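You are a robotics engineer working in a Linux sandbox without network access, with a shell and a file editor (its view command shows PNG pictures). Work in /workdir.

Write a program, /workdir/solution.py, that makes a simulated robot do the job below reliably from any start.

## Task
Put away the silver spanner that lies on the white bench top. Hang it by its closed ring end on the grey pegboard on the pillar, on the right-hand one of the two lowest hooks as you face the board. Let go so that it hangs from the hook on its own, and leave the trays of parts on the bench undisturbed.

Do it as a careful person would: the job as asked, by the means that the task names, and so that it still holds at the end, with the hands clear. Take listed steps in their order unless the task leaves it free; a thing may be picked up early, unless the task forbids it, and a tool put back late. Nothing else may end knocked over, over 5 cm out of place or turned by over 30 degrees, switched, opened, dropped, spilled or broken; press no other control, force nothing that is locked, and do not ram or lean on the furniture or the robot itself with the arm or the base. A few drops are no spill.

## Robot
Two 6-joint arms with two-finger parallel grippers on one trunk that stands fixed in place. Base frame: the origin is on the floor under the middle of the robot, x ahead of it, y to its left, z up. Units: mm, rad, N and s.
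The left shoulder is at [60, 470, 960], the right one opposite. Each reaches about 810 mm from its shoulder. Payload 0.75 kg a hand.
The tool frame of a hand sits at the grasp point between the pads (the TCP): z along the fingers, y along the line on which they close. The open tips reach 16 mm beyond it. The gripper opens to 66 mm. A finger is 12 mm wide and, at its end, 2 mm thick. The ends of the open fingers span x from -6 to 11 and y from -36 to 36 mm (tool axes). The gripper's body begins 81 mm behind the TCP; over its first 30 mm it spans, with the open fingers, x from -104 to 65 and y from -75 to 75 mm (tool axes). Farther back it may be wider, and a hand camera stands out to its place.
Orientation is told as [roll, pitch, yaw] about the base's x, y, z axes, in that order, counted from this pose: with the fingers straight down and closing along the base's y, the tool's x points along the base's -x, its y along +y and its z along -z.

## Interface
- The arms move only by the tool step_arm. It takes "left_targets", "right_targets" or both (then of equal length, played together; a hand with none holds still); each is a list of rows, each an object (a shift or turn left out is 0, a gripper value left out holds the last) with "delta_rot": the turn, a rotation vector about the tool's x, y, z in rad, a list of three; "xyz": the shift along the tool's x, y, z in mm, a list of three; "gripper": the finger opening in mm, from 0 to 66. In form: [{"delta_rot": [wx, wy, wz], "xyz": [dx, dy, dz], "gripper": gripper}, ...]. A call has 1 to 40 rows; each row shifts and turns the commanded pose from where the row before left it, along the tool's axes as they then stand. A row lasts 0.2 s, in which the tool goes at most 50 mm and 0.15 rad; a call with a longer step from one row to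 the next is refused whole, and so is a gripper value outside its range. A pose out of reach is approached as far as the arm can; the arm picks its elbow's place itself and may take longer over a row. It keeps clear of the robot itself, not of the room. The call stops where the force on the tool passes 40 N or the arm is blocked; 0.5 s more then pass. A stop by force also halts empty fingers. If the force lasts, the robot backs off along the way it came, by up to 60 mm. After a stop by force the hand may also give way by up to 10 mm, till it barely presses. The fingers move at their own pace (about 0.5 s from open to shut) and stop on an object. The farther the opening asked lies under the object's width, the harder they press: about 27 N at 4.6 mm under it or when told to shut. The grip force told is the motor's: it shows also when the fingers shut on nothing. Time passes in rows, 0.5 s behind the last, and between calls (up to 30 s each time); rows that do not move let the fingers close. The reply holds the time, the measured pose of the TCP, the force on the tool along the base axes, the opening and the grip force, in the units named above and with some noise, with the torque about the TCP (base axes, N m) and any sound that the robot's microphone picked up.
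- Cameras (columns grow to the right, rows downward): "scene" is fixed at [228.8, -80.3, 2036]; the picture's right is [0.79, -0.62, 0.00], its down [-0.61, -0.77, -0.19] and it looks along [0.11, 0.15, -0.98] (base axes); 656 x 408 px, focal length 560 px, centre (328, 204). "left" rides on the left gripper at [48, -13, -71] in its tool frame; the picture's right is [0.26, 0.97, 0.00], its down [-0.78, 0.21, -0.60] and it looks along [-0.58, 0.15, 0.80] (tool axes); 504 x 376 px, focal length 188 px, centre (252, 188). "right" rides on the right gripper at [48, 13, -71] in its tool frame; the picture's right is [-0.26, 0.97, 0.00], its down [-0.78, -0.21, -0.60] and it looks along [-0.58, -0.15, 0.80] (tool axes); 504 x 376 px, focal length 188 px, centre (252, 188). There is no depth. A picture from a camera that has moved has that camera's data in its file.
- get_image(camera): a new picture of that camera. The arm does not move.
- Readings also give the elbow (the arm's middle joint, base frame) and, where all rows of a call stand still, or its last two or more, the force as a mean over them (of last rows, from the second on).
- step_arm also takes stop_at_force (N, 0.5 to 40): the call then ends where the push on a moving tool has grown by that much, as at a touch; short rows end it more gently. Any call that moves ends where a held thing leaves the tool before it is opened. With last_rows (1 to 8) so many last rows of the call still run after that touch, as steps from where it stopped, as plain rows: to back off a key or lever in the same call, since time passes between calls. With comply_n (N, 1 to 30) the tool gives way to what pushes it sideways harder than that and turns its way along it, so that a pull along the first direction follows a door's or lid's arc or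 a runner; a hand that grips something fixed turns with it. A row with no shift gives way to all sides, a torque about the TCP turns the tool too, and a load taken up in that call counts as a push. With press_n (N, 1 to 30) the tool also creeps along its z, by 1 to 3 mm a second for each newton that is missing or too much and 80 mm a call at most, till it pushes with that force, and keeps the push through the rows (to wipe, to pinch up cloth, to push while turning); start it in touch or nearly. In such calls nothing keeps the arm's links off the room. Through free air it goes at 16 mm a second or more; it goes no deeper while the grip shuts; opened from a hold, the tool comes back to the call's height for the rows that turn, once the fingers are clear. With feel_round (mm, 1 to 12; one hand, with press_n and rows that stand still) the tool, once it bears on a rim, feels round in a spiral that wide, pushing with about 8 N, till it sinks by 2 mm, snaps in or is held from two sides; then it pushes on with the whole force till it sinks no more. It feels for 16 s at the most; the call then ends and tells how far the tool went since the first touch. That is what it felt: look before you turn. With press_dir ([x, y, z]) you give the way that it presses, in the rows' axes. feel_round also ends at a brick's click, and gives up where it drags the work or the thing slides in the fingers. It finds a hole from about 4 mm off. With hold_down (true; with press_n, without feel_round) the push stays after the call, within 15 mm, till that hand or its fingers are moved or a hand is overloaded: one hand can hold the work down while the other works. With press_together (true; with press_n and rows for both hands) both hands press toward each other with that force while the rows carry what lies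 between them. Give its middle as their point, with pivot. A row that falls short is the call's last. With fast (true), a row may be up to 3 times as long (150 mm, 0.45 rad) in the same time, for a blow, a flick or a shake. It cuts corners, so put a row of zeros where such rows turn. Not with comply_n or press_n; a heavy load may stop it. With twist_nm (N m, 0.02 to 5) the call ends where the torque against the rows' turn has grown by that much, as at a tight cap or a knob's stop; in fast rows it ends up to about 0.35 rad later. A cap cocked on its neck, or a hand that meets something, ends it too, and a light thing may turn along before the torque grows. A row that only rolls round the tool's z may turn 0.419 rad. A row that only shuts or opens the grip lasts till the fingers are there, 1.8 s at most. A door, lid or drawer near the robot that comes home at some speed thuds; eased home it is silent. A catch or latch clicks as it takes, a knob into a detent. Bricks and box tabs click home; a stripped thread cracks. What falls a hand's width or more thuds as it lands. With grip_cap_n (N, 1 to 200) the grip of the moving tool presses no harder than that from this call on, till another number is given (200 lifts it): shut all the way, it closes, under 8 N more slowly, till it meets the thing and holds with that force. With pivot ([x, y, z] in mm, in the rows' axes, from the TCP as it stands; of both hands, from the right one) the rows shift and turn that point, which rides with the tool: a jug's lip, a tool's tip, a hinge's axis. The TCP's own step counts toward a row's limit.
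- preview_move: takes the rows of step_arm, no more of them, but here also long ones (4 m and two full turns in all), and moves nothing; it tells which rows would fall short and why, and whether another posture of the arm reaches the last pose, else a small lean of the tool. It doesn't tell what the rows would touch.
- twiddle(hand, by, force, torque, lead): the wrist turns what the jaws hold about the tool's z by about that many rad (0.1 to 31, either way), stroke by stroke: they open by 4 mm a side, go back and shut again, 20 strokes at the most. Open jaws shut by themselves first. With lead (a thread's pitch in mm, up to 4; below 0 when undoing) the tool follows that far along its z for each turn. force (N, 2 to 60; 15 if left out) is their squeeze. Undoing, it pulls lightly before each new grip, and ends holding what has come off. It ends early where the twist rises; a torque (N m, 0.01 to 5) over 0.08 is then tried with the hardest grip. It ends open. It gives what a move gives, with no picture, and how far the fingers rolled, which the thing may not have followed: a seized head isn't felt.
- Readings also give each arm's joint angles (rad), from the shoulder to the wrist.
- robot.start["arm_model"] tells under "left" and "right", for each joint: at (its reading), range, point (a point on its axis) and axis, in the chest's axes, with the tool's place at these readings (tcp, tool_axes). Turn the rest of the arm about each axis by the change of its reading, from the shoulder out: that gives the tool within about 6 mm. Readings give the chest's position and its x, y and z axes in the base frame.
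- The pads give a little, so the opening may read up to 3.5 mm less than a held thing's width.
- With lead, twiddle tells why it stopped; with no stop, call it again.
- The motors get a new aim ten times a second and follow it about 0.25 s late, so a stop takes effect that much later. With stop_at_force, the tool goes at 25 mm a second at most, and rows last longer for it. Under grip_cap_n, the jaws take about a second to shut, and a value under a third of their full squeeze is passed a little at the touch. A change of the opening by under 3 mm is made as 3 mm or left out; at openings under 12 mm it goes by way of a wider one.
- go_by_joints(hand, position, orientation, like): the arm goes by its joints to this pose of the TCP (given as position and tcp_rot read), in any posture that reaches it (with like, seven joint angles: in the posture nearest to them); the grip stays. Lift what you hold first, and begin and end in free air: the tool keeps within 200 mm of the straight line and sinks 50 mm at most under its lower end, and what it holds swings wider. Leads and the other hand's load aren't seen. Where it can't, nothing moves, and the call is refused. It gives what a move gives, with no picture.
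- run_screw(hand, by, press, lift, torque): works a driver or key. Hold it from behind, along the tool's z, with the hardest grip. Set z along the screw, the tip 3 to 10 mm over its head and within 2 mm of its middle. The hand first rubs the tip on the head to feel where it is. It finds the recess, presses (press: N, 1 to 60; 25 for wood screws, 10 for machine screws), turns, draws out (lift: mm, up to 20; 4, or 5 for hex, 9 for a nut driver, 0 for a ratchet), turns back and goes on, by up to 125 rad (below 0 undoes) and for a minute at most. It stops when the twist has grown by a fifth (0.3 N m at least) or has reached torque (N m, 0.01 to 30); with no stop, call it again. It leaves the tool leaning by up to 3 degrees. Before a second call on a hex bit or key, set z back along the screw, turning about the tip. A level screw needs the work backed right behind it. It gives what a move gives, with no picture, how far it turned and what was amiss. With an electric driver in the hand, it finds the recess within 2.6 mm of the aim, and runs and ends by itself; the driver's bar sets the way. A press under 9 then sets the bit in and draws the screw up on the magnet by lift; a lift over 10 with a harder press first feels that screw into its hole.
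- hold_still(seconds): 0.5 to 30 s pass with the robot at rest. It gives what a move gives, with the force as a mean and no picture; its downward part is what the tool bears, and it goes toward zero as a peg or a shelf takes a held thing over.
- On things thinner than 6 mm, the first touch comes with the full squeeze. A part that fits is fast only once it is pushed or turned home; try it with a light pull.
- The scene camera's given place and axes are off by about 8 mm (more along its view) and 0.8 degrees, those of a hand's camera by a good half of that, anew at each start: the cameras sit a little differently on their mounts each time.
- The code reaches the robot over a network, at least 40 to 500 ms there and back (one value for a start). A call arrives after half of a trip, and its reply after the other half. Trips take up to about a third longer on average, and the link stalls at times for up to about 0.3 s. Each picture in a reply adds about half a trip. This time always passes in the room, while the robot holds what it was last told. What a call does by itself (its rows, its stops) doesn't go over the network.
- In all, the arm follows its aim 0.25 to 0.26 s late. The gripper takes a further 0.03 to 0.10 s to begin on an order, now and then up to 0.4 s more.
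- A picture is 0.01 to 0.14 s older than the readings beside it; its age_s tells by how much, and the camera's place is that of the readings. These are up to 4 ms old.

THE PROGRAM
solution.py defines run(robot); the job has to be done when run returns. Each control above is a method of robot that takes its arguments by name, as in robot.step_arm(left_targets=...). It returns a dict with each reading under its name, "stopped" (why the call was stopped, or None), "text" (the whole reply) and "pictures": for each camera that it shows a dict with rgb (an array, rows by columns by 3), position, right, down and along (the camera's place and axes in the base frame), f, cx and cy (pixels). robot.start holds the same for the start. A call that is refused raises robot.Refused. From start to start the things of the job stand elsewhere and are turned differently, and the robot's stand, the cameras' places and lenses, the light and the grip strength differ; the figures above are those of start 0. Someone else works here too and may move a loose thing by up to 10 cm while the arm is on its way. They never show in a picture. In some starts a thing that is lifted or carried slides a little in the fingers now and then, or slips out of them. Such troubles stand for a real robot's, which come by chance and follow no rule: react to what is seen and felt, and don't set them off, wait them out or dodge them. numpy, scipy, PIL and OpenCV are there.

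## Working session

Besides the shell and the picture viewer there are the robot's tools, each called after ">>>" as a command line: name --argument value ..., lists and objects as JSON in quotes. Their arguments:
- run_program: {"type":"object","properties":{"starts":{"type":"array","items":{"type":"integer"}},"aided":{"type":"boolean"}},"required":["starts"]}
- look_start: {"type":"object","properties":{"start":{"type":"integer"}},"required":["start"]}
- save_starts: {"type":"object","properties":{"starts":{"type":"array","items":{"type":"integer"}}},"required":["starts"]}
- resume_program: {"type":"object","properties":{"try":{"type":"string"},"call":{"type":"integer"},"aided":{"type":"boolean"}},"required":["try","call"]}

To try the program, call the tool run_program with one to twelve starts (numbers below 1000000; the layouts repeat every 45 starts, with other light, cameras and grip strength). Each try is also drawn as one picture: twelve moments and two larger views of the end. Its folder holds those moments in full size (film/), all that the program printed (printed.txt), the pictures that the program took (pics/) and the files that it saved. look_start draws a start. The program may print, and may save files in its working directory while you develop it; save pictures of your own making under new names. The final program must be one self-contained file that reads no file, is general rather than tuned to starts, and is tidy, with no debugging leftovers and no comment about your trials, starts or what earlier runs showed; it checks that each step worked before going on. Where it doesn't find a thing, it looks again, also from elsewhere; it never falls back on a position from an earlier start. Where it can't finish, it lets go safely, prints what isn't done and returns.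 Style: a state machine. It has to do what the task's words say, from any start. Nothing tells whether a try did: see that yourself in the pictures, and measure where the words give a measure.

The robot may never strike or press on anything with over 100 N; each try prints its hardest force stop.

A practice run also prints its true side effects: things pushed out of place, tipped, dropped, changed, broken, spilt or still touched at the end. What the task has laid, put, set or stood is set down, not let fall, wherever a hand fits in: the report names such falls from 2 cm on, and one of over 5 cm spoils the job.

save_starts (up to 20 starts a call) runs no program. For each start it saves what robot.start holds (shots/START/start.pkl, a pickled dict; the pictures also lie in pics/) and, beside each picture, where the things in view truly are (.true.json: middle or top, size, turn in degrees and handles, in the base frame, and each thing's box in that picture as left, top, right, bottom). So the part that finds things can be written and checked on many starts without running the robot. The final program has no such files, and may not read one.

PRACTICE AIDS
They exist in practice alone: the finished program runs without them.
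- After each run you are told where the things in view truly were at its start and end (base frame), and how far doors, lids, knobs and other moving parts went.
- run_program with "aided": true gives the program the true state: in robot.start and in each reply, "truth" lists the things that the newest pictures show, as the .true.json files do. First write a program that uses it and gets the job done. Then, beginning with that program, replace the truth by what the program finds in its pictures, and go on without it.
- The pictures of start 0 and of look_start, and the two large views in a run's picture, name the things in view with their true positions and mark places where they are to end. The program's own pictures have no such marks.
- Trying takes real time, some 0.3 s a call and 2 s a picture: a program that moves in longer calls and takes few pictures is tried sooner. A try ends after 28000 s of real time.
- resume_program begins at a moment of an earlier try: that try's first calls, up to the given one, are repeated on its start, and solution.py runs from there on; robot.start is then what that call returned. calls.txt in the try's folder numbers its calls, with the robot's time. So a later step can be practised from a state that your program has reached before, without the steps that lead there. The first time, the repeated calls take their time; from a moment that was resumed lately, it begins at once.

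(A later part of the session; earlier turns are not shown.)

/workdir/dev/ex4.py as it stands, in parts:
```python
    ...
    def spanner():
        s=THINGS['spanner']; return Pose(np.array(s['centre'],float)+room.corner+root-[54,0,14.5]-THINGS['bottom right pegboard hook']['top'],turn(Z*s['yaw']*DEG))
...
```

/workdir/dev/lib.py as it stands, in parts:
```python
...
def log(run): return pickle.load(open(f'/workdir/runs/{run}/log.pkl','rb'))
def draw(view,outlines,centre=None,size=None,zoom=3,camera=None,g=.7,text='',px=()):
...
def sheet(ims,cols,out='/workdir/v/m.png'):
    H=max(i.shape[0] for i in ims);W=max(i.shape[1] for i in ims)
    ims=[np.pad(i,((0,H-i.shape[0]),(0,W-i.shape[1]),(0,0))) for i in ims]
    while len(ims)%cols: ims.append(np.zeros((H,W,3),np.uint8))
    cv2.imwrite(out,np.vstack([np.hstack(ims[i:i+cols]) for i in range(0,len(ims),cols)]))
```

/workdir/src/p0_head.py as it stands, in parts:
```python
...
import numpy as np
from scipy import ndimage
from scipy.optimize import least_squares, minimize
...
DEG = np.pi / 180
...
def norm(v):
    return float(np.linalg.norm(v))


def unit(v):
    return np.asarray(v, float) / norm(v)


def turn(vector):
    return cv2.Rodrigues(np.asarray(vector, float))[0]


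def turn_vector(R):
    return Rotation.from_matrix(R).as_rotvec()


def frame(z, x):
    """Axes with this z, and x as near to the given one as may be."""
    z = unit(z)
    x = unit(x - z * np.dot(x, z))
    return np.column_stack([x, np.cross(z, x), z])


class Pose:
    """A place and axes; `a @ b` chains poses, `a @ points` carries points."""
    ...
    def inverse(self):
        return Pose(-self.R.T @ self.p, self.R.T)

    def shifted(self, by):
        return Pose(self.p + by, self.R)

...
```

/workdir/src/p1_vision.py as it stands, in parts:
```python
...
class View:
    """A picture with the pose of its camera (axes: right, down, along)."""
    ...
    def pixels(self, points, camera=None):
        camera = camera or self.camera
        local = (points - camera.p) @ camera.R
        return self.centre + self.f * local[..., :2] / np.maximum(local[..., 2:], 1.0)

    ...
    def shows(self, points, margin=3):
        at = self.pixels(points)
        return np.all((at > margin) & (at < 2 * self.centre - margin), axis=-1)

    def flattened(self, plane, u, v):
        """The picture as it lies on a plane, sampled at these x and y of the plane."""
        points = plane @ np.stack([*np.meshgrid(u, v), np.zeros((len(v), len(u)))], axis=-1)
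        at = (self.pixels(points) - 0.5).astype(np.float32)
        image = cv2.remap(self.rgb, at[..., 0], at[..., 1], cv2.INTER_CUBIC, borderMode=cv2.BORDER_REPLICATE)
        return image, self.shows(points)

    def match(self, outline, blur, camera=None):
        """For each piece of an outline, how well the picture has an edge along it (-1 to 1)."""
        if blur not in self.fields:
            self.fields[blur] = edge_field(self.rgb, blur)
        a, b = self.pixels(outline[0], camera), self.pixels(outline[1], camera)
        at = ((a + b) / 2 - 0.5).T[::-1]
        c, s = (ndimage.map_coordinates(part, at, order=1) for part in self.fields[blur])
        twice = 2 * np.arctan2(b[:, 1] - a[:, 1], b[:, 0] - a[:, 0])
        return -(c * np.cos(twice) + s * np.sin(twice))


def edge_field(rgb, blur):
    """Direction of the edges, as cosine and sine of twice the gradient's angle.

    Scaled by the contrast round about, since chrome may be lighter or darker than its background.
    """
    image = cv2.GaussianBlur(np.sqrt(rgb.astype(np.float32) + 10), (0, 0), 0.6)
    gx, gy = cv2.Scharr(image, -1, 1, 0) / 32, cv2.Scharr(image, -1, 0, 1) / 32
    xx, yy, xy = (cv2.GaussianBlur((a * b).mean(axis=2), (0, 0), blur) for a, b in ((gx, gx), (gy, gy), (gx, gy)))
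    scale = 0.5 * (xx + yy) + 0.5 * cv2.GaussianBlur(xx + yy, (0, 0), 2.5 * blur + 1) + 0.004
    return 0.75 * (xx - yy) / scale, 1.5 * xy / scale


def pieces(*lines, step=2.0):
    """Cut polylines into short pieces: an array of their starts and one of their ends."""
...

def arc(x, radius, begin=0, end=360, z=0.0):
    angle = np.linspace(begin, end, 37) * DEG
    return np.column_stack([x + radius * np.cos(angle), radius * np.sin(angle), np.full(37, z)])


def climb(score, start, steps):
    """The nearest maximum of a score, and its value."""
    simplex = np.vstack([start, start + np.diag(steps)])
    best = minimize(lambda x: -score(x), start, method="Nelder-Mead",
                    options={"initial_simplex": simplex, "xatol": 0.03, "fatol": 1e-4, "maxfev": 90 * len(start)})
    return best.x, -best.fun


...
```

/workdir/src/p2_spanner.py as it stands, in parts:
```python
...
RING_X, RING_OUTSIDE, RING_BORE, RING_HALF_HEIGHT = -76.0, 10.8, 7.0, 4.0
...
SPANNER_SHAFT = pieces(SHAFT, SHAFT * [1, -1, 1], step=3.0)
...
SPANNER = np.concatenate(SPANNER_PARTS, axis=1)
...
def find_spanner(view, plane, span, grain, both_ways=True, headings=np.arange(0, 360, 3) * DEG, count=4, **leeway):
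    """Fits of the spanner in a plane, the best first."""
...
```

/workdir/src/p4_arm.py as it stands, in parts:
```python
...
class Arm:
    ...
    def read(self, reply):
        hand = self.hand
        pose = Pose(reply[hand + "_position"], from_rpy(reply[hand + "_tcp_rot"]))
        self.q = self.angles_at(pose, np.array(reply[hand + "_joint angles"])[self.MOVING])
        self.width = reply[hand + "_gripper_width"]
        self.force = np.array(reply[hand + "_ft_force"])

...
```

View /workdir/v/m.png

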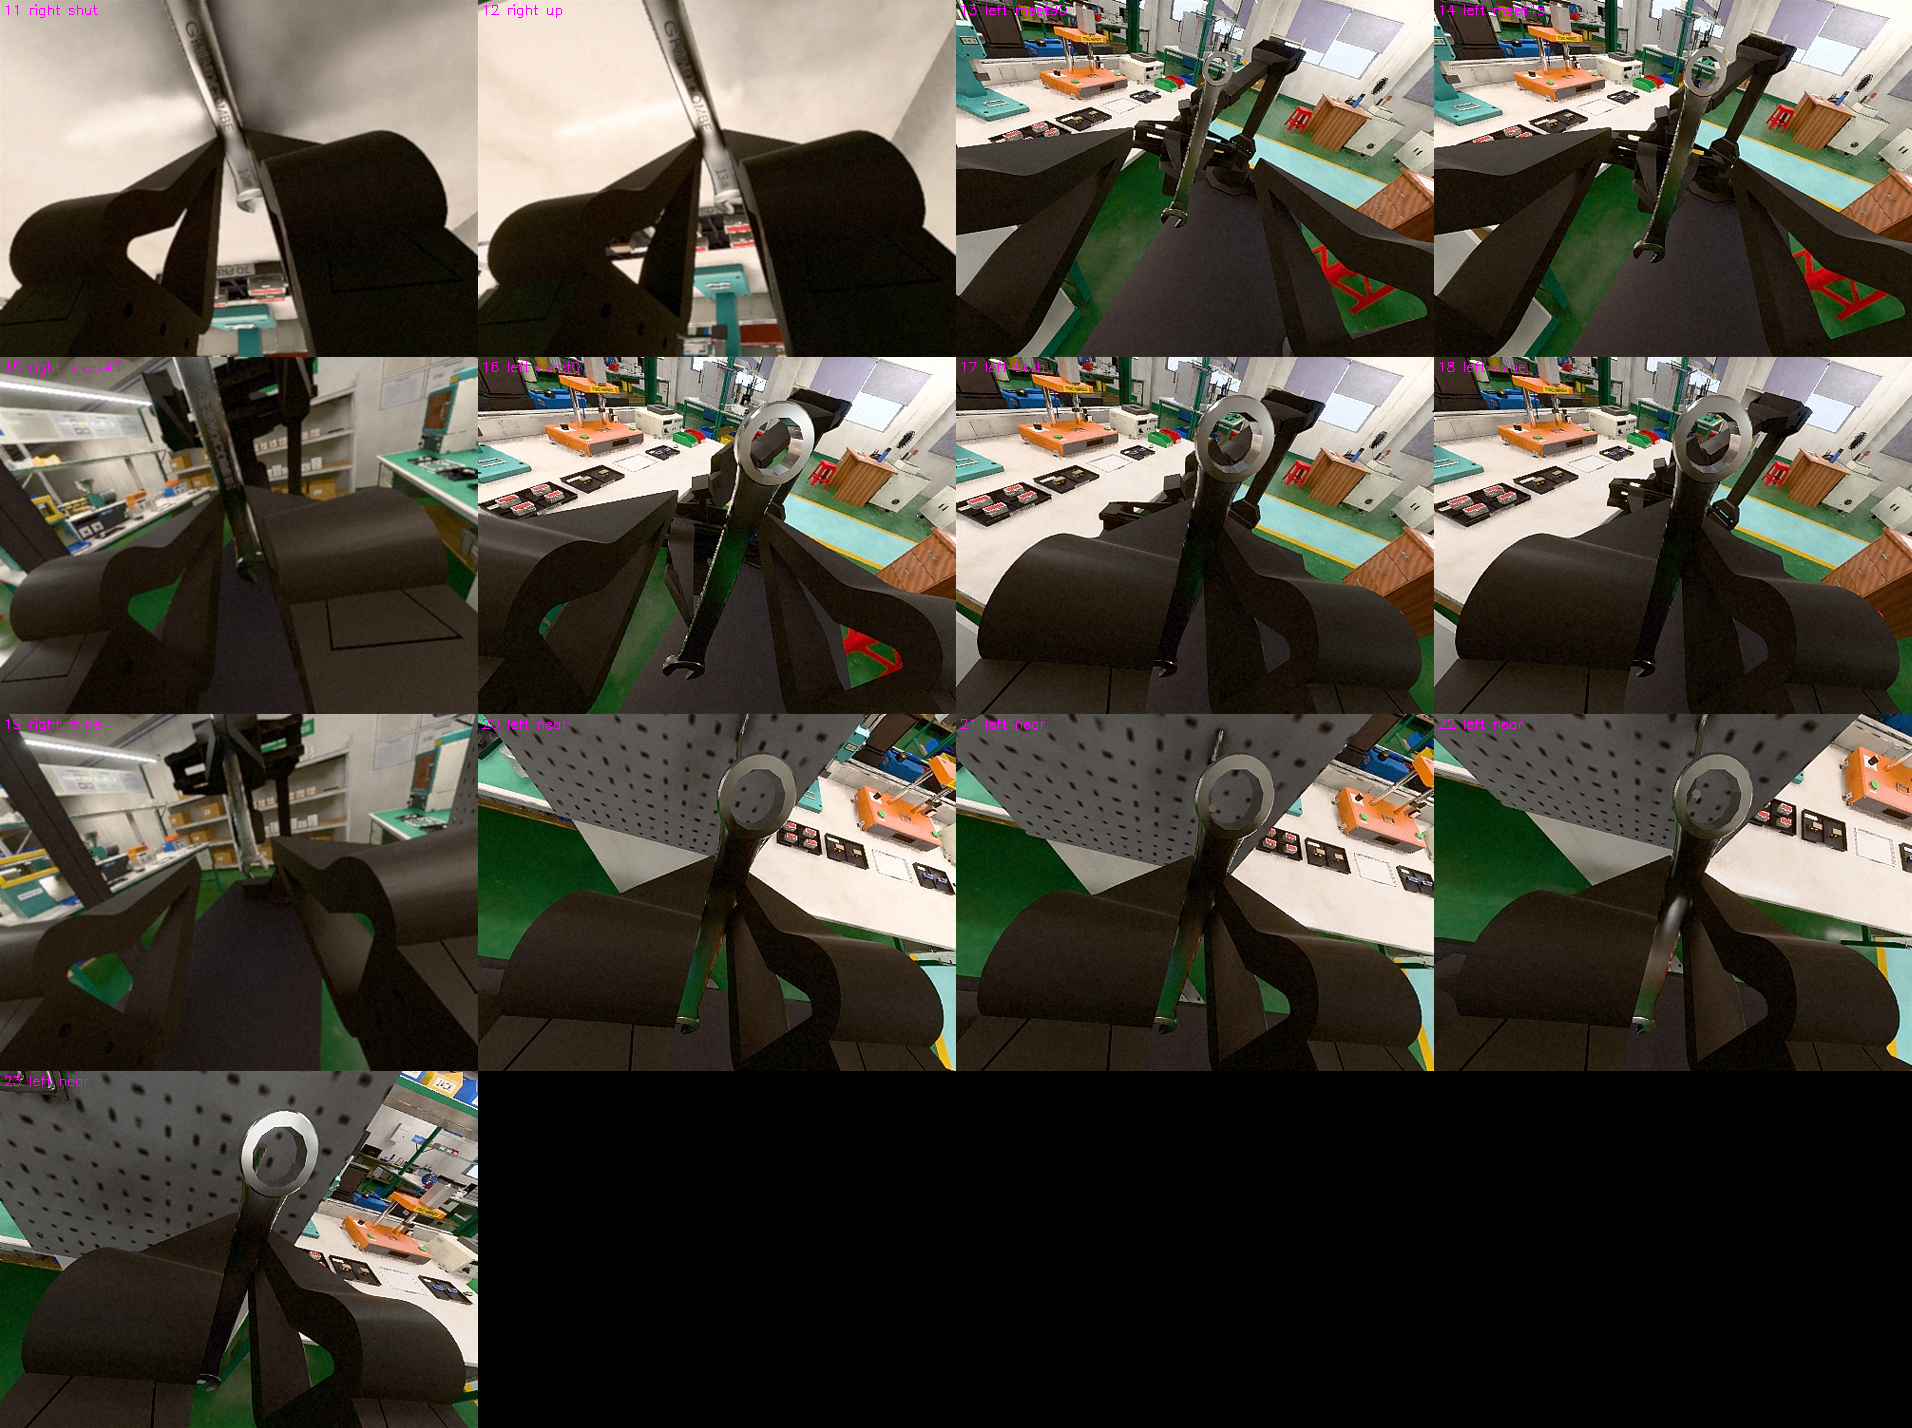

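View /workdir/runs/010_start11/film.png

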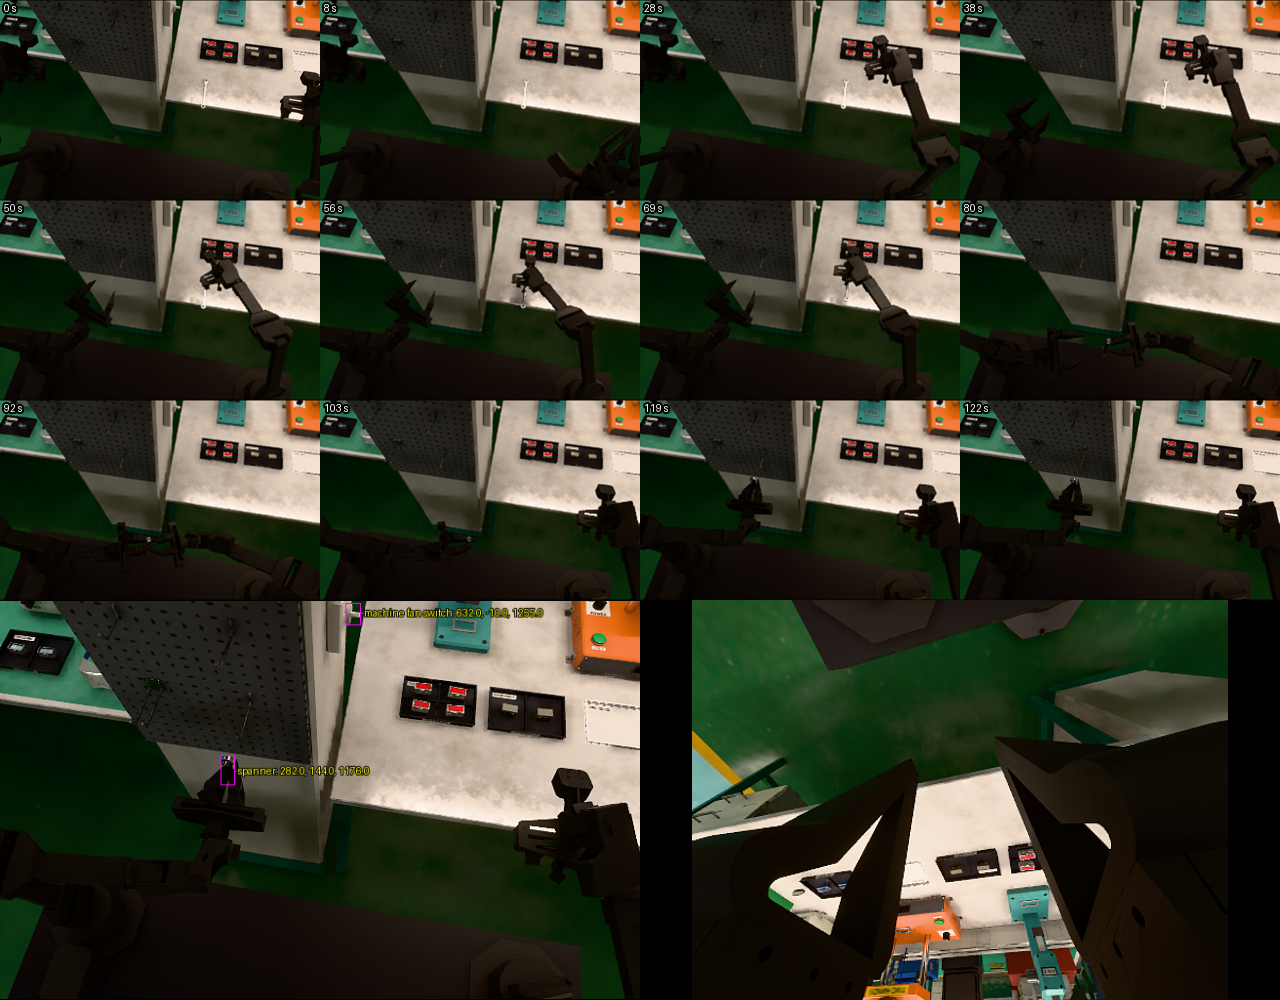

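```bash
cd /workdir; cat > dev/t_ring.py <<'E'
exec(open('dev/lib.py').read())
Lg=log('010_start11')
def V(e): return View(e['pic'],Pose(*e['cam']))
def ring(eye,ro,ri,h):
    s=np.sign(eye[2]); c=np.array([RING_X,0,0])
    no,ni,fo,fi=(pieces(arc(RING_X,r,z=z),step=1.5) for r,z in((ro,s*h),(ri,s*h),(ro,-s*h),(ri,-s*h)))
    m=fo.mean(0); k=(((eye-m)*(m-c))[:,:2].sum(1)>0)&(m[:,0]<RING_X+8)
    m=fi.mean(0); up=m+(eye-m)*(2*h/abs(eye[2]-m[0,2])); k2=np.linalg.norm((up-c)[:,:2],axis=1)<ri
    return np.concatenate([no,ni,fo[:,k],fi[:,k2]],axis=1)
ims=[]
S=Pose(*Lg[16]['S'])
for i in (13,14,16,17,18,20,21,22,23):
    e=Lg[i]; v=V(e); tool=Pose(*e['tool'])
    if i>16: g=tool@inhand
    else: g=S
    C=Pose([RING_X,0,0]); eye=g.inverse()@v.camera.p
    def P(x): return g@C@Pose(x[:3],turn(np.r_[x[3:5],0]/20))@C.inverse()
    ol=ring(eye,10.8,7,4.3)
    best=max((np.array([a,b,c,0,0.]) for a in range(-12,13,1) for b in range(-12,13,1) for c in range(-16,17,4)),key=lambda x:v.match(P(x)@ol,1.6).mean())
    for blur in (1.6,.8):
        ol=ring(P(best).inverse()@v.camera.p,10.8,7,4.3)
        best,val=climb(lambda x:v.match(P(x)@ol,blur).mean(),best,np.full(5,.7))
    y,val2=climb(lambda y:v.match(P(y[:5])@ring(P(best).inverse()@v.camera.p,10.8,y[5],y[6]),.8).mean(),np.r_[best,7,4.3],np.full(7,.3))
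    f=P(y[:5]); h=tool.inverse()@f
    print(i,round(val,2),round(val2,2),y[5:],'ring',f@C.p,'mid',f.p,e['sp']['centre'],'in tool',h@C.p,'axis',h.R[:,0],h.R[:,2],'tilt',np.degrees(np.arccos(f.R[2,2])),e['sp']['tilt'])
    if i==16: inhand=h
    ims.append(draw(v,[f@ring(f.inverse()@v.camera.p,10.8,y[5],y[6]),f@SPANNER_SHAFT],centre=v.pixels(f@C.p)+[0,10],size=130,zoom=4,g=.6))
print(S@C.p,S.p,np.degrees(np.arccos(S.R[2,2])))
sheet(ims,3)
E
python3 dev/t_ring.py
```

```text
13 0.43 0.52 [ 6.62 -0.57] ring [ 124.51  -41.34 1239.34] mid [ 105.21   10.66 1187.39] [114.0, 4.0, 1174.0] in tool [ 32.42   8.92 115.86] axis [-0.74  0.02 -0.68] [-0.68 -0.08  0.73] tilt 136.62503691290033 100
14 0.49 0.54 [7.74 3.92] ring [ 115.78  -13.57 1246.59] mid [ 112.71    0.09 1171.89] [113.0, 4.0, 1174.0] in tool [40.13  5.76 42.15] axis [-0.99  0.01 -0.1 ] [-0.1  -0.05  0.99] tilt 100.43208267579995 100
16 0.56 0.69 [7.77 4.6 ] ring [ 114.93  -14.29 1246.35] mid [ 112.5    -2.25 1171.35] [113.0, 4.0, 1174.0] in tool [41.03  6.08 -6.21] axis [-1.   -0.01 -0.07] [-0.07 -0.06  1.  ] tilt 99.09487423253387 100
17 0.56 0.62 [7.29 4.5 ] ring [ 118.55  -11.9  1247.25] mid [ 114.6     3.64 1172.97] [116.0, 4.0, 1175.0] in tool [40.99  0.24 -7.49] axis [-0.99 -0.01 -0.13] [-0.13  0.02  0.99] tilt 102.16071316917088 99
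18 0.54 0.55 [7.05 4.31] ring [ 120.95  -11.72 1247.73] mid [ 116.29    5.96 1173.97] [119.0, 4.0, 1175.0] in tool [40.85 -0.04 -7.74] axis [-0.99 -0.01 -0.16] [-0.16  0.05  0.99] tilt 103.91499136207716 99
20 0.54 0.74 [7.76 4.15] ring [ 261.34  140.56 1277.61] mid [ 220.23  140.13 1213.7 ] [217.0, 144.0, 1218.0] in tool [40.74  0.2  -7.29] axis [-1.   -0.01 -0.06] [-0.05 -0.06  1.  ] tilt 122.6941453532058 123
21 0.54 0.7 [7.76 4.34] ring [ 301.23  138.16 1282.08] mid [ 263.55  138.91 1216.08] [255.0, 144.0, 1224.0] in tool [40.83  0.76 -6.72] axis [-1.   -0.01  0.01] [0.01 0.08 1.  ] tilt 119.6581586366955 124
22 0.53 0.78 [7.71 4.46] ring [ 311.82  137.73 1272.96] mid [ 260.07  138.46 1217.31] [256.0, 143.0, 1224.0] in tool [40.67  0.33 -7.17] axis [-1.   -0.01 -0.05] [-0.05 -0.02  1.  ] tilt 132.88464280725594 133
23 0.65 0.87 [7.71 5.42] ring [ 298.11  138.21 1247.37] mid [ 286.7   138.99 1172.23] [282.0, 144.0, 1176.0] in tool [40.63  0.64 -5.84] axis [-1.   -0.01 -0.07] [-0.07  0.03  1.  ] tilt 98.64820909726815 99
[ 126.54  -27.64 1245.24] [ 118.99   -2.82 1173.81] 109.93093149374636
```

View /workdir/v/m.png

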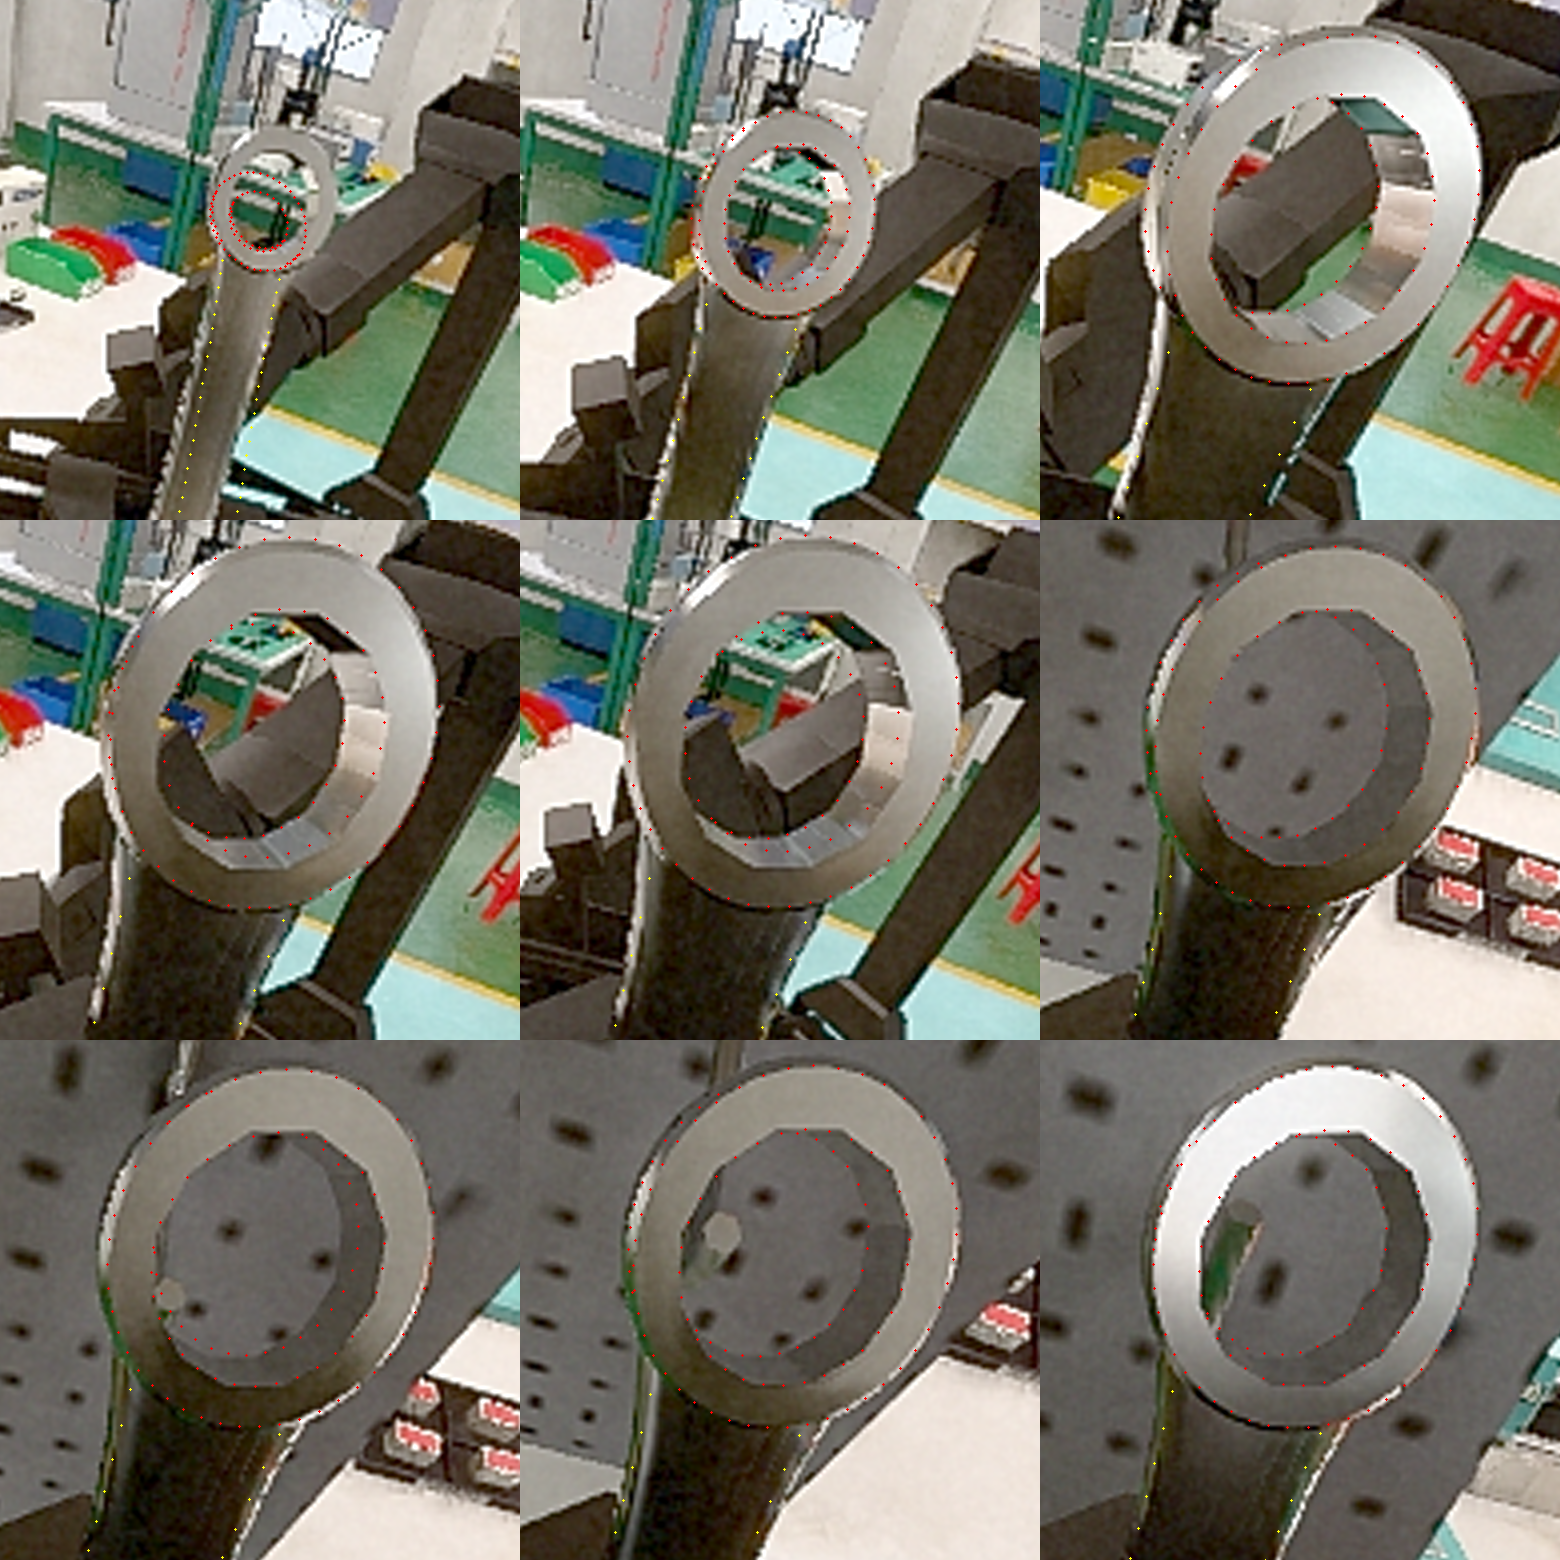

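```bash
cd /workdir; cat > dev/t2.py <<'E'
exec(open('dev/lib.py').read())
ims=[]
for run,idx in (('010_start11',(7,8)),('010_start4',(7,8)),('009_start0',(7,))):
  Lg=log(run)
  for i in idx:
    e=Lg[i]; v=View(e['pic'],Pose(*e['cam'])); S=Pose(e['sp']['centre'],turn(Z*e['sp']['yaw']*DEG))
    f,sc=find_spanner(v,Pose(S.p+[0,0,2]),20,1.,False,np.arange(-6,7,2)*DEG+e['sp']['yaw']*DEG,1)[0]
    print(run,i,f.p-S.p,sc)
    u=np.arange(-95,95,.1);w=np.arange(-20,20,.1)
    im=v.flattened(f,u,w)[0][:,:,::-1].copy(); im=cv2.normalize(im,None,0,255,cv2.NORM_MINMAX)
    for p in SPANNER.mean(0): cv2.circle(im,(int((p[0]+95)*10),int((p[1]+20)*10)),2,(0,0,255),-1)
    ims.append(im)
sheet(ims,1)
E
python3 dev/t2.py
```

```text
010_start11 7 [ 3.59 -4.69  4.22] [0.63 0.7  0.37]
010_start11 8 [ 5.87 -4.37 -1.17] [0.54 0.   0.58]
010_start4 7 [-9.9   8.39  4.28] [0.77 0.68 0.56]
010_start4 8 [-9.77  9.57 -0.09] [0.73 0.65 0.18]
009_start0 7 [ 3.75 -5.71 -0.18] [0.79 0.64 0.52]
```

View /workdir/v/m.png

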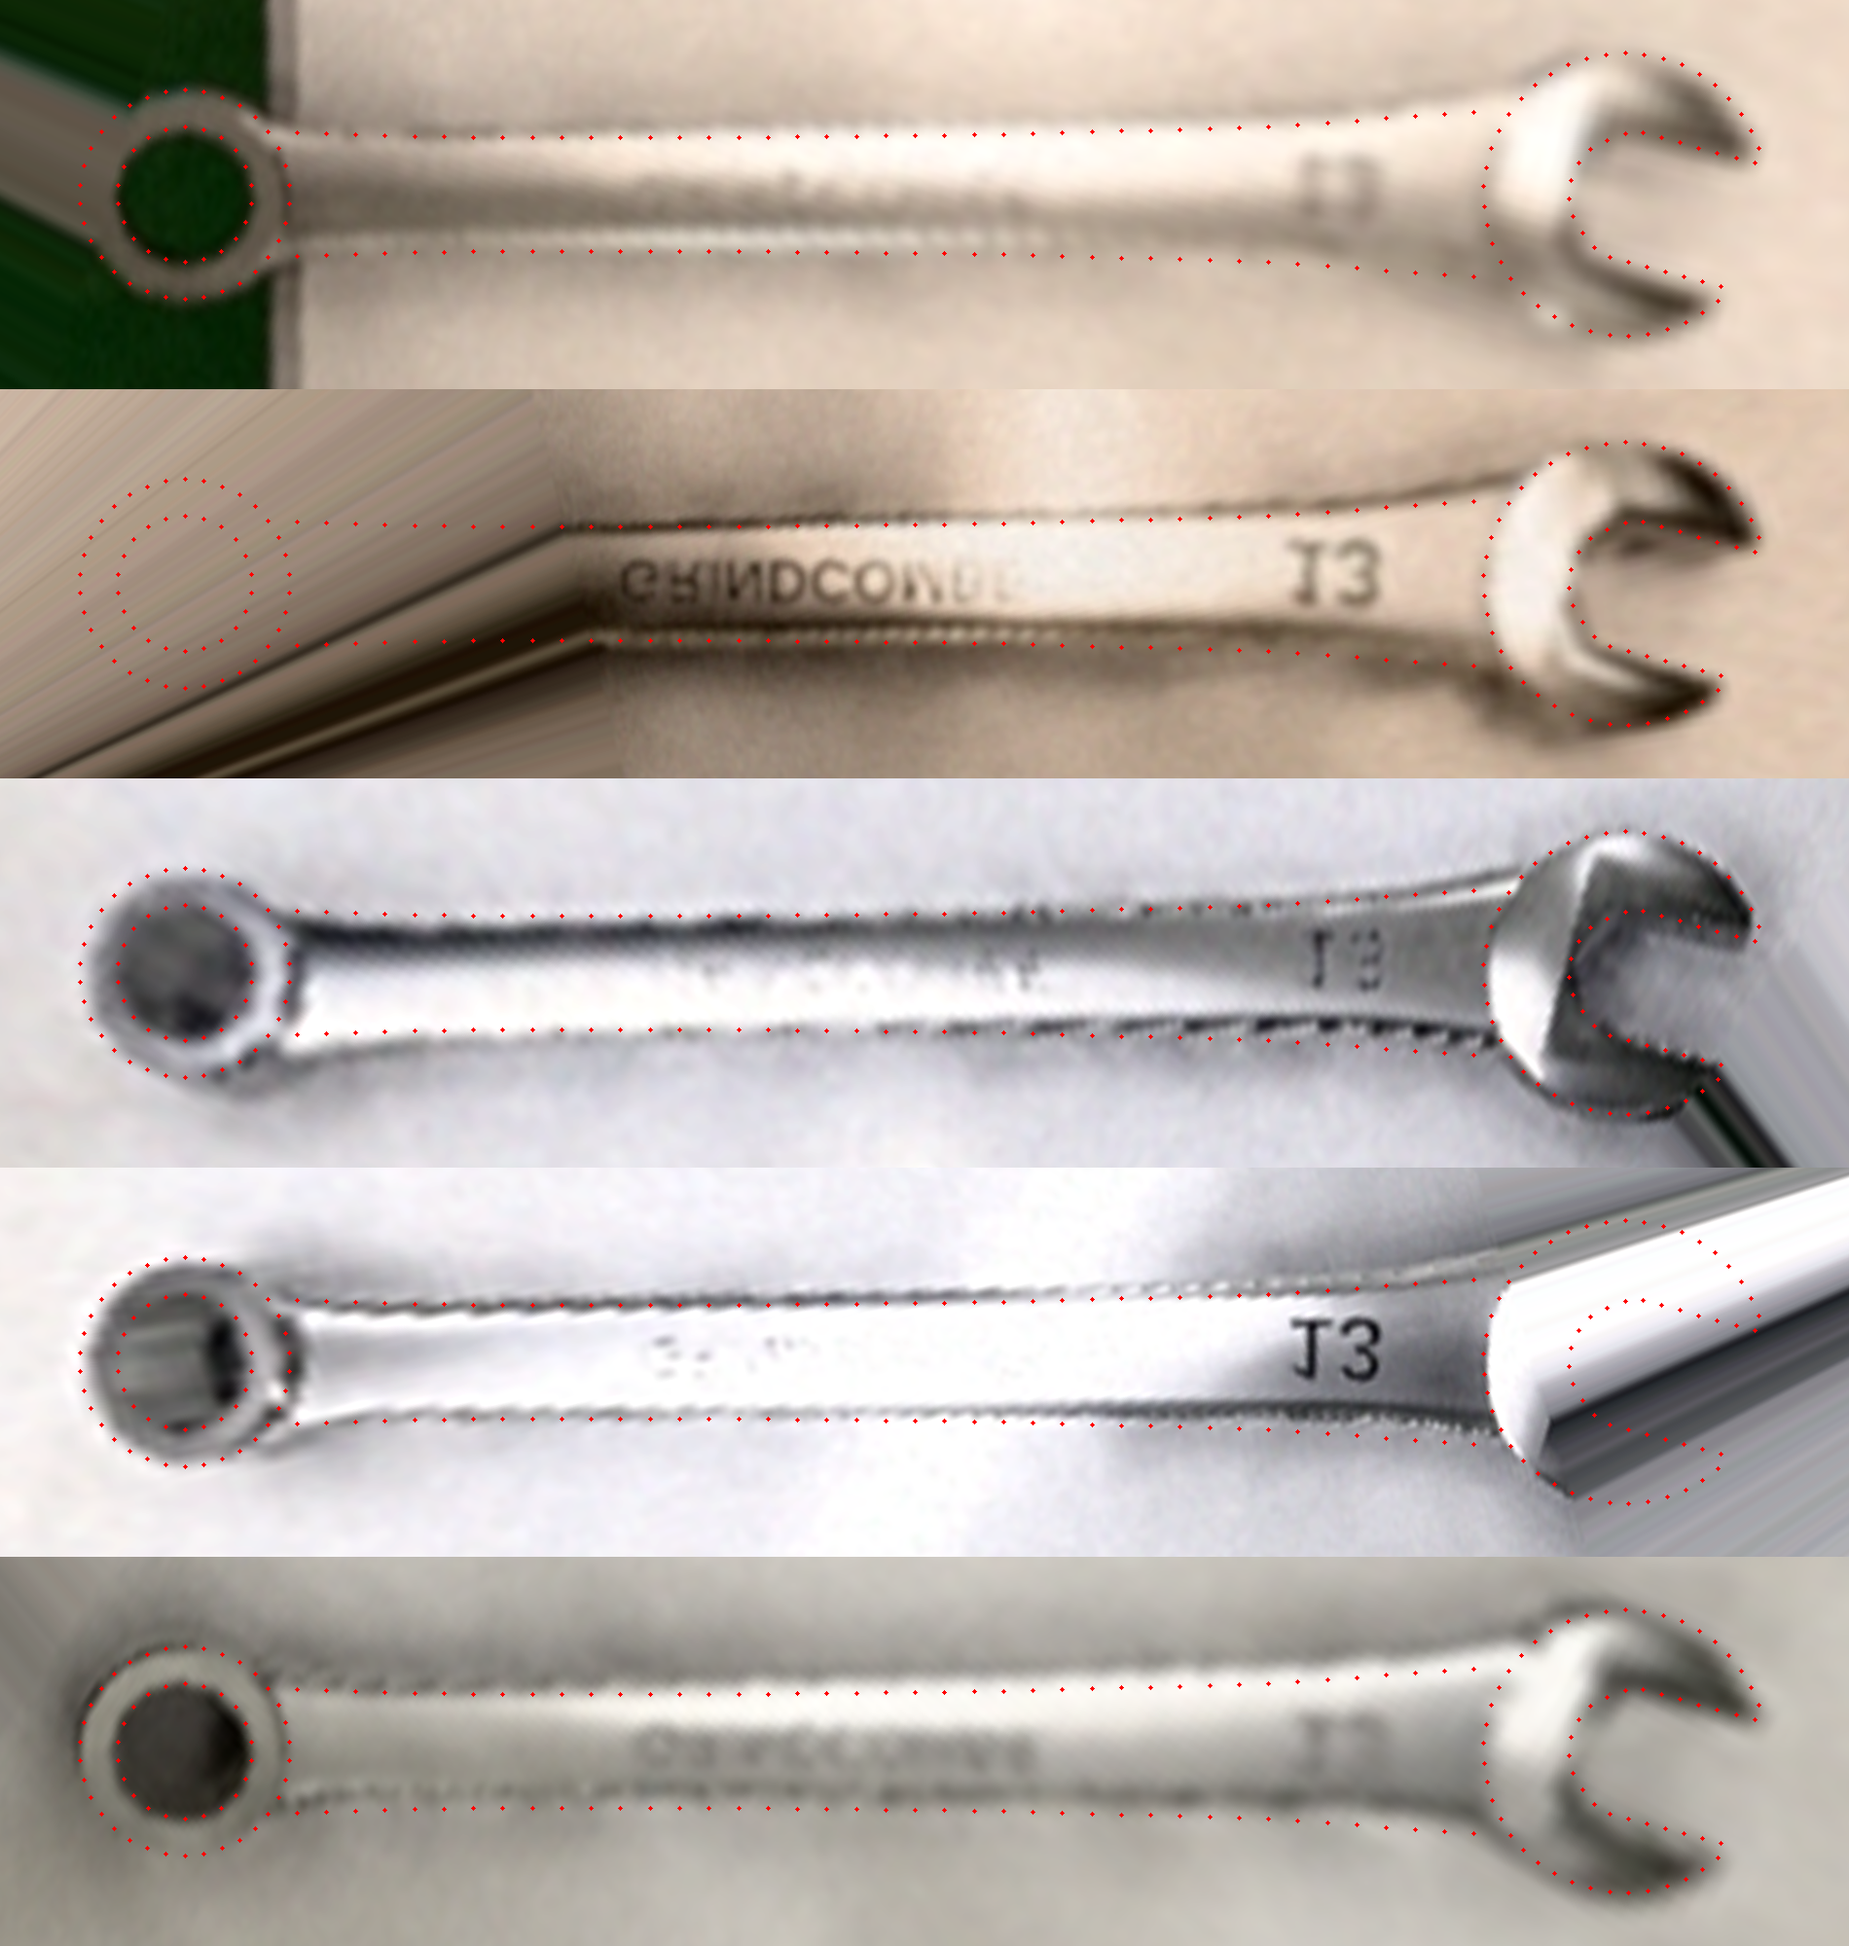

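```bash
cd /workdir; python3 - <<'E'
s=open('src/p1_vision.py').read()
a=s.index('        at = ((a + b) / 2 - 0.5).T[::-1]'); b=s.index('def edge_field')
s=s[:a]+'''        at = np.moveaxis((a + b) / 2 - 0.5, -1, 0)[::-1]
        c, s = (ndimage.map_coordinates(part, at, order=1) for part in self.fields[blur])
        twice = 2 * np.arctan2(b[..., 1] - a[..., 1], b[..., 0] - a[..., 0])
        return -(c * np.cos(twice) + s * np.sin(twice))


'''+s[b:]
s=s.replace('''def arc(x, radius, begin=0, end=360, z=0.0):
    angle = np.linspace(begin, end, 37) * DEG
    return np.column_stack([x + radius * np.cos(angle), radius * np.sin(angle), np.full(37, z)])''','''def arc(x, radius, begin=0, end=360):
    angle = np.linspace(begin, end, 73) * DEG
    return np.column_stack([x + radius * np.cos(angle), radius * np.sin(angle), 0 * angle])''')
open('src/p1_vision.py','w').write(s)
E
cat > src/p2_spanner.py <<'E'
# ---------------------------------------------------------------- the spanner

# Its frame: origin in the middle, x from the ring to the open end, z along the ring's bore.
RING = np.array([-76.0, 0, 0])
BORE_RADIUS, HALF_HEIGHT = 7.7, 4.4
SHAFT_SIDE = np.array([[-65, 6.9, 0], [-55, 5.9, 0], [-25, 5.7, 0], [5, 5.9, 0], [35, 6.7, 0], [47, 7.5, 0], [58, 9, 0]])
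SHAFT = pieces(SHAFT_SIDE, SHAFT_SIDE * [1, -1, 1], step=3.0)
RIM, BORE = pieces(arc(RING[0], 10.8), step=1.5), pieces(arc(RING[0], BORE_RADIUS), step=1.5)
HEAD = pieces(arc(72, 14.4, 40, 320), [[81, 6.6, 0], *arc(73, 6.6, 90, 270), [81, -6.6, 0]])
BEYOND_ENDS = pieces(*([[96 * end, side, 0], [150 * end, side, 0]] for end in (1, -1) for side in (6, -6)), step=3.0)

Fit = namedtuple("Fit", "pose score shaft ring head")


def ring_outline(eye):
    """The ring's edges that show from a place in the spanner's frame."""
    face = np.sign(eye[2]) * HALF_HEIGHT * Z
    rim, bore = (RIM - face).mean(axis=0), (BORE - face).mean(axis=0)
    outside = np.sum((eye - rim) * (rim - RING) * [1, 1, 0], axis=1) > 0
    mouth = bore + (eye - bore) * 2 * HALF_HEIGHT / (abs(eye[2]) + HALF_HEIGHT)
    inside = np.linalg.norm(mouth - face - RING, axis=1) < BORE_RADIUS
    return np.concatenate([RIM + face, BORE + face, RIM[:, outside] - face, BORE[:, inside] - face], axis=1)


def spanner_outline(view, pose):
    """The spanner's edges that a view shows, and for each of shaft, ring and head their weights."""
    eye = pose.inverse() @ view.camera.p
    parts = [SHAFT, ring_outline(eye), HEAD + 2 * np.sign(eye[2]) * Z]
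    outline = np.concatenate(parts, axis=1)
    weights = block_diag(*(np.full(part.shape[1], 1 / part.shape[1]) for part in parts))
    return outline, weights * view.shows(pose @ outline[0], margin=5)


def fit_spanner(view, guess, depth, tilts, trust=(1, 1, 1)):
    """Refine a pose. It may stray by about `depth` along the line of sight and `tilts` about its x and y."""
    axes = frame(guess.p - view.camera.p, guess.R[:, 0])

    def pose(x):
        return Pose(guess.p + axes @ (x[:3] * [1, 1, 3]), guess.R @ turn(x[3:] / [20, 40, 70]))

    def score(x):
        stray = (3 * x[2] / depth) ** 2 + np.sum((x[3:5] / [20, 40] / tilts) ** 2)
        return view.match(pose(x) @ outline, blur) @ shares - 0.006 * stray

    x = np.zeros(6)
    for blur in (2.4, 1.3, 0.8):
        outline, weights = spanner_outline(view, pose(x))
        shares = trust @ weights / max(np.sum(trust @ weights), 0.5)
        x, _ = climb(score, x, np.full(6, 0.8 * blur))
    matches = view.match(pose(x) @ outline, blur)
    return Fit(pose(x), matches @ shares, *(weights @ matches / np.maximum(weights.sum(axis=1), 0.5)))


def lying_guesses(view, middle, span, grain, count):
    """The level poses within `span` of a point, and as high, that look most like the spanner."""
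    axis = np.arange(-span - 90, span + 90, grain)
    image, shown = view.flattened(Pose(middle + 2 * Z), axis, axis)
    field = [part * shown for part in edge_field(image, 1.0)]
    parts = [SHAFT, RIM, BORE, HEAD, BEYOND_ENDS]
    outline = np.concatenate(parts, axis=1)
    weights = np.concatenate([np.full(part.shape[1], share / part.shape[1])
                              for part, share in zip(parts, (0.4, 0.15, 0.15, 0.3, -0.3))])
    half = int(152 / grain) + 1
    best, best_heading = np.full(shown.shape, -1.0), np.zeros(shown.shape)
    for heading in np.arange(0, 360, 2.5) * DEG:
        a, b = (outline @ turn(Z * heading).T)[..., :2]
        column, row = np.round((a + b) / 2 / grain + half).astype(int).T
        twice = 2 * np.arctan2(*(b - a).T[::-1])
        score = np.zeros(shown.shape)
        for part, sign in zip(field, (np.cos(twice), np.sin(twice))):
            kernel = np.zeros((2 * half + 1, 2 * half + 1), np.float32)
            np.add.at(kernel, (row, column), -sign * weights)
            score += cv2.filter2D(part, -1, kernel, borderType=cv2.BORDER_CONSTANT)
        best_heading[score > best] = heading
        best = np.maximum(best, score)
    within = np.abs(axis) <= span
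    rows, columns = np.nonzero((best == ndimage.maximum_filter(best, int(30 / grain))) & within & within[:, None])
    return [Pose(middle + [axis[columns[i]], axis[rows[i]], 0], turn(Z * best_heading[rows[i], columns[i]]))
            for i in np.argsort(-best[rows, columns])[:count]]


def fit_lying(view, guess):
    """Refine the pose of a spanner that lies flat."""
    fit = fit_spanner(view, guess, 6, (2 * DEG, 1.5 * DEG))
    return fit._replace(pose=Pose(fit.pose.p, frame(Z, fit.pose.R[:, 0])))


def find_lying(view, middle, span, grain, count):
    """Fits of the spanner lying round about a point, the best first."""
    fits = [fit_lying(view, guess @ Pose([0, 0, 0], turn(Z * end)))
            for guess in lying_guesses(view, middle, span, grain, count) for end in (0, np.pi)]
    return sorted(fits, key=lambda fit: -fit.score - min(fit.shaft, fit.ring, fit.head))


def find_held(view, guess, span, trust=(1, 1, 1)):
    """Fit the spanner in the air: first its ring, within `span` of the guess, and from that the rest."""
    ring = guess @ RING
    distance = norm(ring - view.camera.p)
    across = np.arange(-span, span + 0.1, distance / 110)
    along = np.arange(-span, span + 0.1, distance / 22)
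    grid = np.stack(np.meshgrid(across, across, along, indexing="ij"), axis=-1)
    grid[..., :2] *= 1 + grid[..., 2:] / distance
    shifts = grid @ frame(ring - view.camera.p, guess.R[:, 0]).T
    face = (guess @ ring_outline(guess.inverse() @ view.camera.p))[:, :RIM.shape[1] + BORE.shape[1]:2]
    scores = np.array([view.match(face[:, None, None] + layer[:, :, None], 1.3).mean(axis=-1) for layer in shifts])
    peaks = scores == ndimage.maximum_filter(scores, 5)
    fits = []
    for shift in shifts[peaks][np.argsort(-scores[peaks])[:3]]:
        outline, weights = spanner_outline(view, guess.shifted(shift))
        poses = [Pose(ring + shift, guess.R @ turn([0, pitch * DEG, yaw * DEG])) @ Pose(-RING)
                 for pitch in range(-30, 31, 3) for yaw in range(-8, 9)]
        pose = max(poses, key=lambda pose: view.match(pose @ outline, 1.3) @ (trust @ weights))
        fits.append(fit_spanner(view, pose, 15, (5 * DEG, 15 * DEG), trust))
    return max(fits, key=lambda fit: fit.score)


E
sed -i 's/^from scipy import ndimage$/from scipy import ndimage\nfrom scipy.linalg import block_diag/' src/p0_head.py
sed -i 's/RING_X/RING[0]/g' dev/ex4.py
cat > dev/t3.py <<'E'
exec(open('dev/lib.py').read())
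ims=[]
def V(e): return View(e['pic'],Pose(*e['cam']))
def show(v,f,**k): return draw(v,[f.pose@spanner_outline(v,f.pose)[0]],zoom=1,**k)
for run in ('010_start11','010_start4','009_start0','010_start16'):
  for i,e in enumerate(log(run)):
    if not e['sp']: continue
    v=V(e); S=Pose(e['sp']['centre'],turn(Z*e['sp']['yaw']*DEG)); t=time.time()
    if e['tag']=='over380':
        mid=v.camera.p+(Pose(*e['tool']).R@unit([-.24,0,.97]))*380; mid[2]=804
        F=find_lying(v,mid,300,2.,4)
    elif e['tag']=='over210': F=find_lying(v,S.p+[10,10,0],120,1.25,2)
    elif e['tag'] in('pre','pre20','down'): F=[fit_lying(v,F0.pose)]
    else: continue
    F0=F[0]; print(run,i,e['tag'],round(time.time()-t,1))
    for f in F[:4]: d=S.inverse()@f.pose; print('    ',d.p,round(turn_vector(d.R)[2]/DEG,1),np.array(f[1:]))
    ims.append(show(v,F0,text=run+e['tag']))
sheet(ims,4)
E
python3 dev/t3.py
```

```text
010_start11 3 over380 2.0
     [-7.29 -0.66  3.2 ] -1.8 [0.47 0.57 0.59 0.26]
     [207.53 -71.45  -2.48] 87.9 [0.42 0.62 0.24 0.39]
     [205.21 -42.21   2.19] -92.4 [0.41 0.62 0.23 0.39]
     [-7.54 -2.46  3.58] 176.5 [0.37 0.57 0.23 0.3 ]
010_start11 7 over210 2.0
     [ 3.09 -4.61  1.75] -1.4 [0.55 0.67 0.7  0.33]
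     [ 1.49 -5.8   0.03] 177.1 [0.4  0.63 0.29 0.27]
     [-67.58  73.88   3.66] 87.4 [0.34 0.42 0.55 0.09]
     [-67.54  72.16  -0.13] -93.7 [ 0.24  0.51 -0.06  0.29]
010_start11 8 pre 0.1
     [ 1.87 -4.1   2.66] -0.5 [0.63 0.71 0.   0.57]
010_start11 9 pre20 0.1
     [-1.24 -3.21  4.61] -1.1 [0.66 0.71 0.   0.62]
010_start11 10 down 0.1
     [-0.89 -3.55  3.33] -1.1 [0.69 0.73 0.   0.66]
010_start4 3 over380 2.1
     [5.8  2.55 3.66] 1.6 [0.53 0.7  0.34 0.54]
     [-268.03   91.73   -1.84] 119.3 [0.46 0.7  0.27 0.42]
     [-168.27  -94.01   -6.64] -60.3 [0.44 0.66 0.22 0.44]
     [-278.69  121.41   -4.01] -54.0 [0.39 0.63 0.27 0.26]
010_start4 7 over210 2.0
     [12.74 -3.5   0.57] 2.0 [0.58 0.74 0.46 0.54]
     [11.04 -5.09 -0.68] -179.1 [0.45 0.79 0.28 0.26]
     [-15.61  -5.77  -1.19] -179.0 [0.33 0.8  0.15 0.04]
     [-9.93 -7.48 -6.72] 1.2 [ 0.3   0.75 -0.02  0.17]
010_start4 8 pre 0.1
     [12.96 -3.89 -1.97] 1.1 [0.66 0.79 0.51 0.29]
010_start4 9 pre20 0.1
     [12.83 -3.86 -1.23] 1.1 [0.66 0.77 0.51 0.61]
010_start4 10 down 0.1
     [12.43 -4.53 -1.38] 1.3 [0.61 0.71 0.49 0.56]
009_start0 3 over380 2.2
     [ 6.48 -5.2   5.14] -1.1 [0.56 0.74 0.57 0.36]
     [ 283.12 -207.61   -0.48] -71.0 [0.47 0.71 0.28 0.42]
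     [ 4.5  -8.05  6.35] 177.0 [0.46 0.67 0.23 0.49]
     [ 280.78 -234.26    2.31] 116.6 [0.4  0.62 0.28 0.3 ]
009_start0 7 over210 2.0
     [ 5.38 -3.92 -1.78] -0.7 [0.61 0.82 0.5  0.5 ]
     [ 2.82 -5.67 -0.6 ] 178.1 [0.45 0.66 0.24 0.44]
     [-114.08   60.4    -5.63] 124.8 [0.28 0.12 0.51 0.18]
     [-111.5    59.39   -4.13] -56.6 [0.25 0.14 0.14 0.45]
009_start0 8 pre 0.1
     [ 3.1  -6.14 -2.34] 1.6 [0.72 0.81 0.   0.67]
009_start0 9 pre20 0.1
     [-48.65 -52.37  -6.87] 0.2 [0.04 0.04 0.   0.03]
009_start0 10 down 0.1
     [-52.8  -52.01 -12.15] 2.7 [0.06 0.04 0.   0.07]
010_start16 3 over380 2.1
     [-100.89 -280.99   -1.69] 16.5 [0.39 0.7  0.21 0.26]
     [-7.35 38.94  0.28] 18.4 [0.38 0.41 0.55 0.2 ]
     [-8.09 39.65 -1.17] -160.3 [0.31 0.35 0.21 0.39]
     [ -74.19 -271.16   -0.67] -168.6 [0.37 0.73 0.11 0.28]
```

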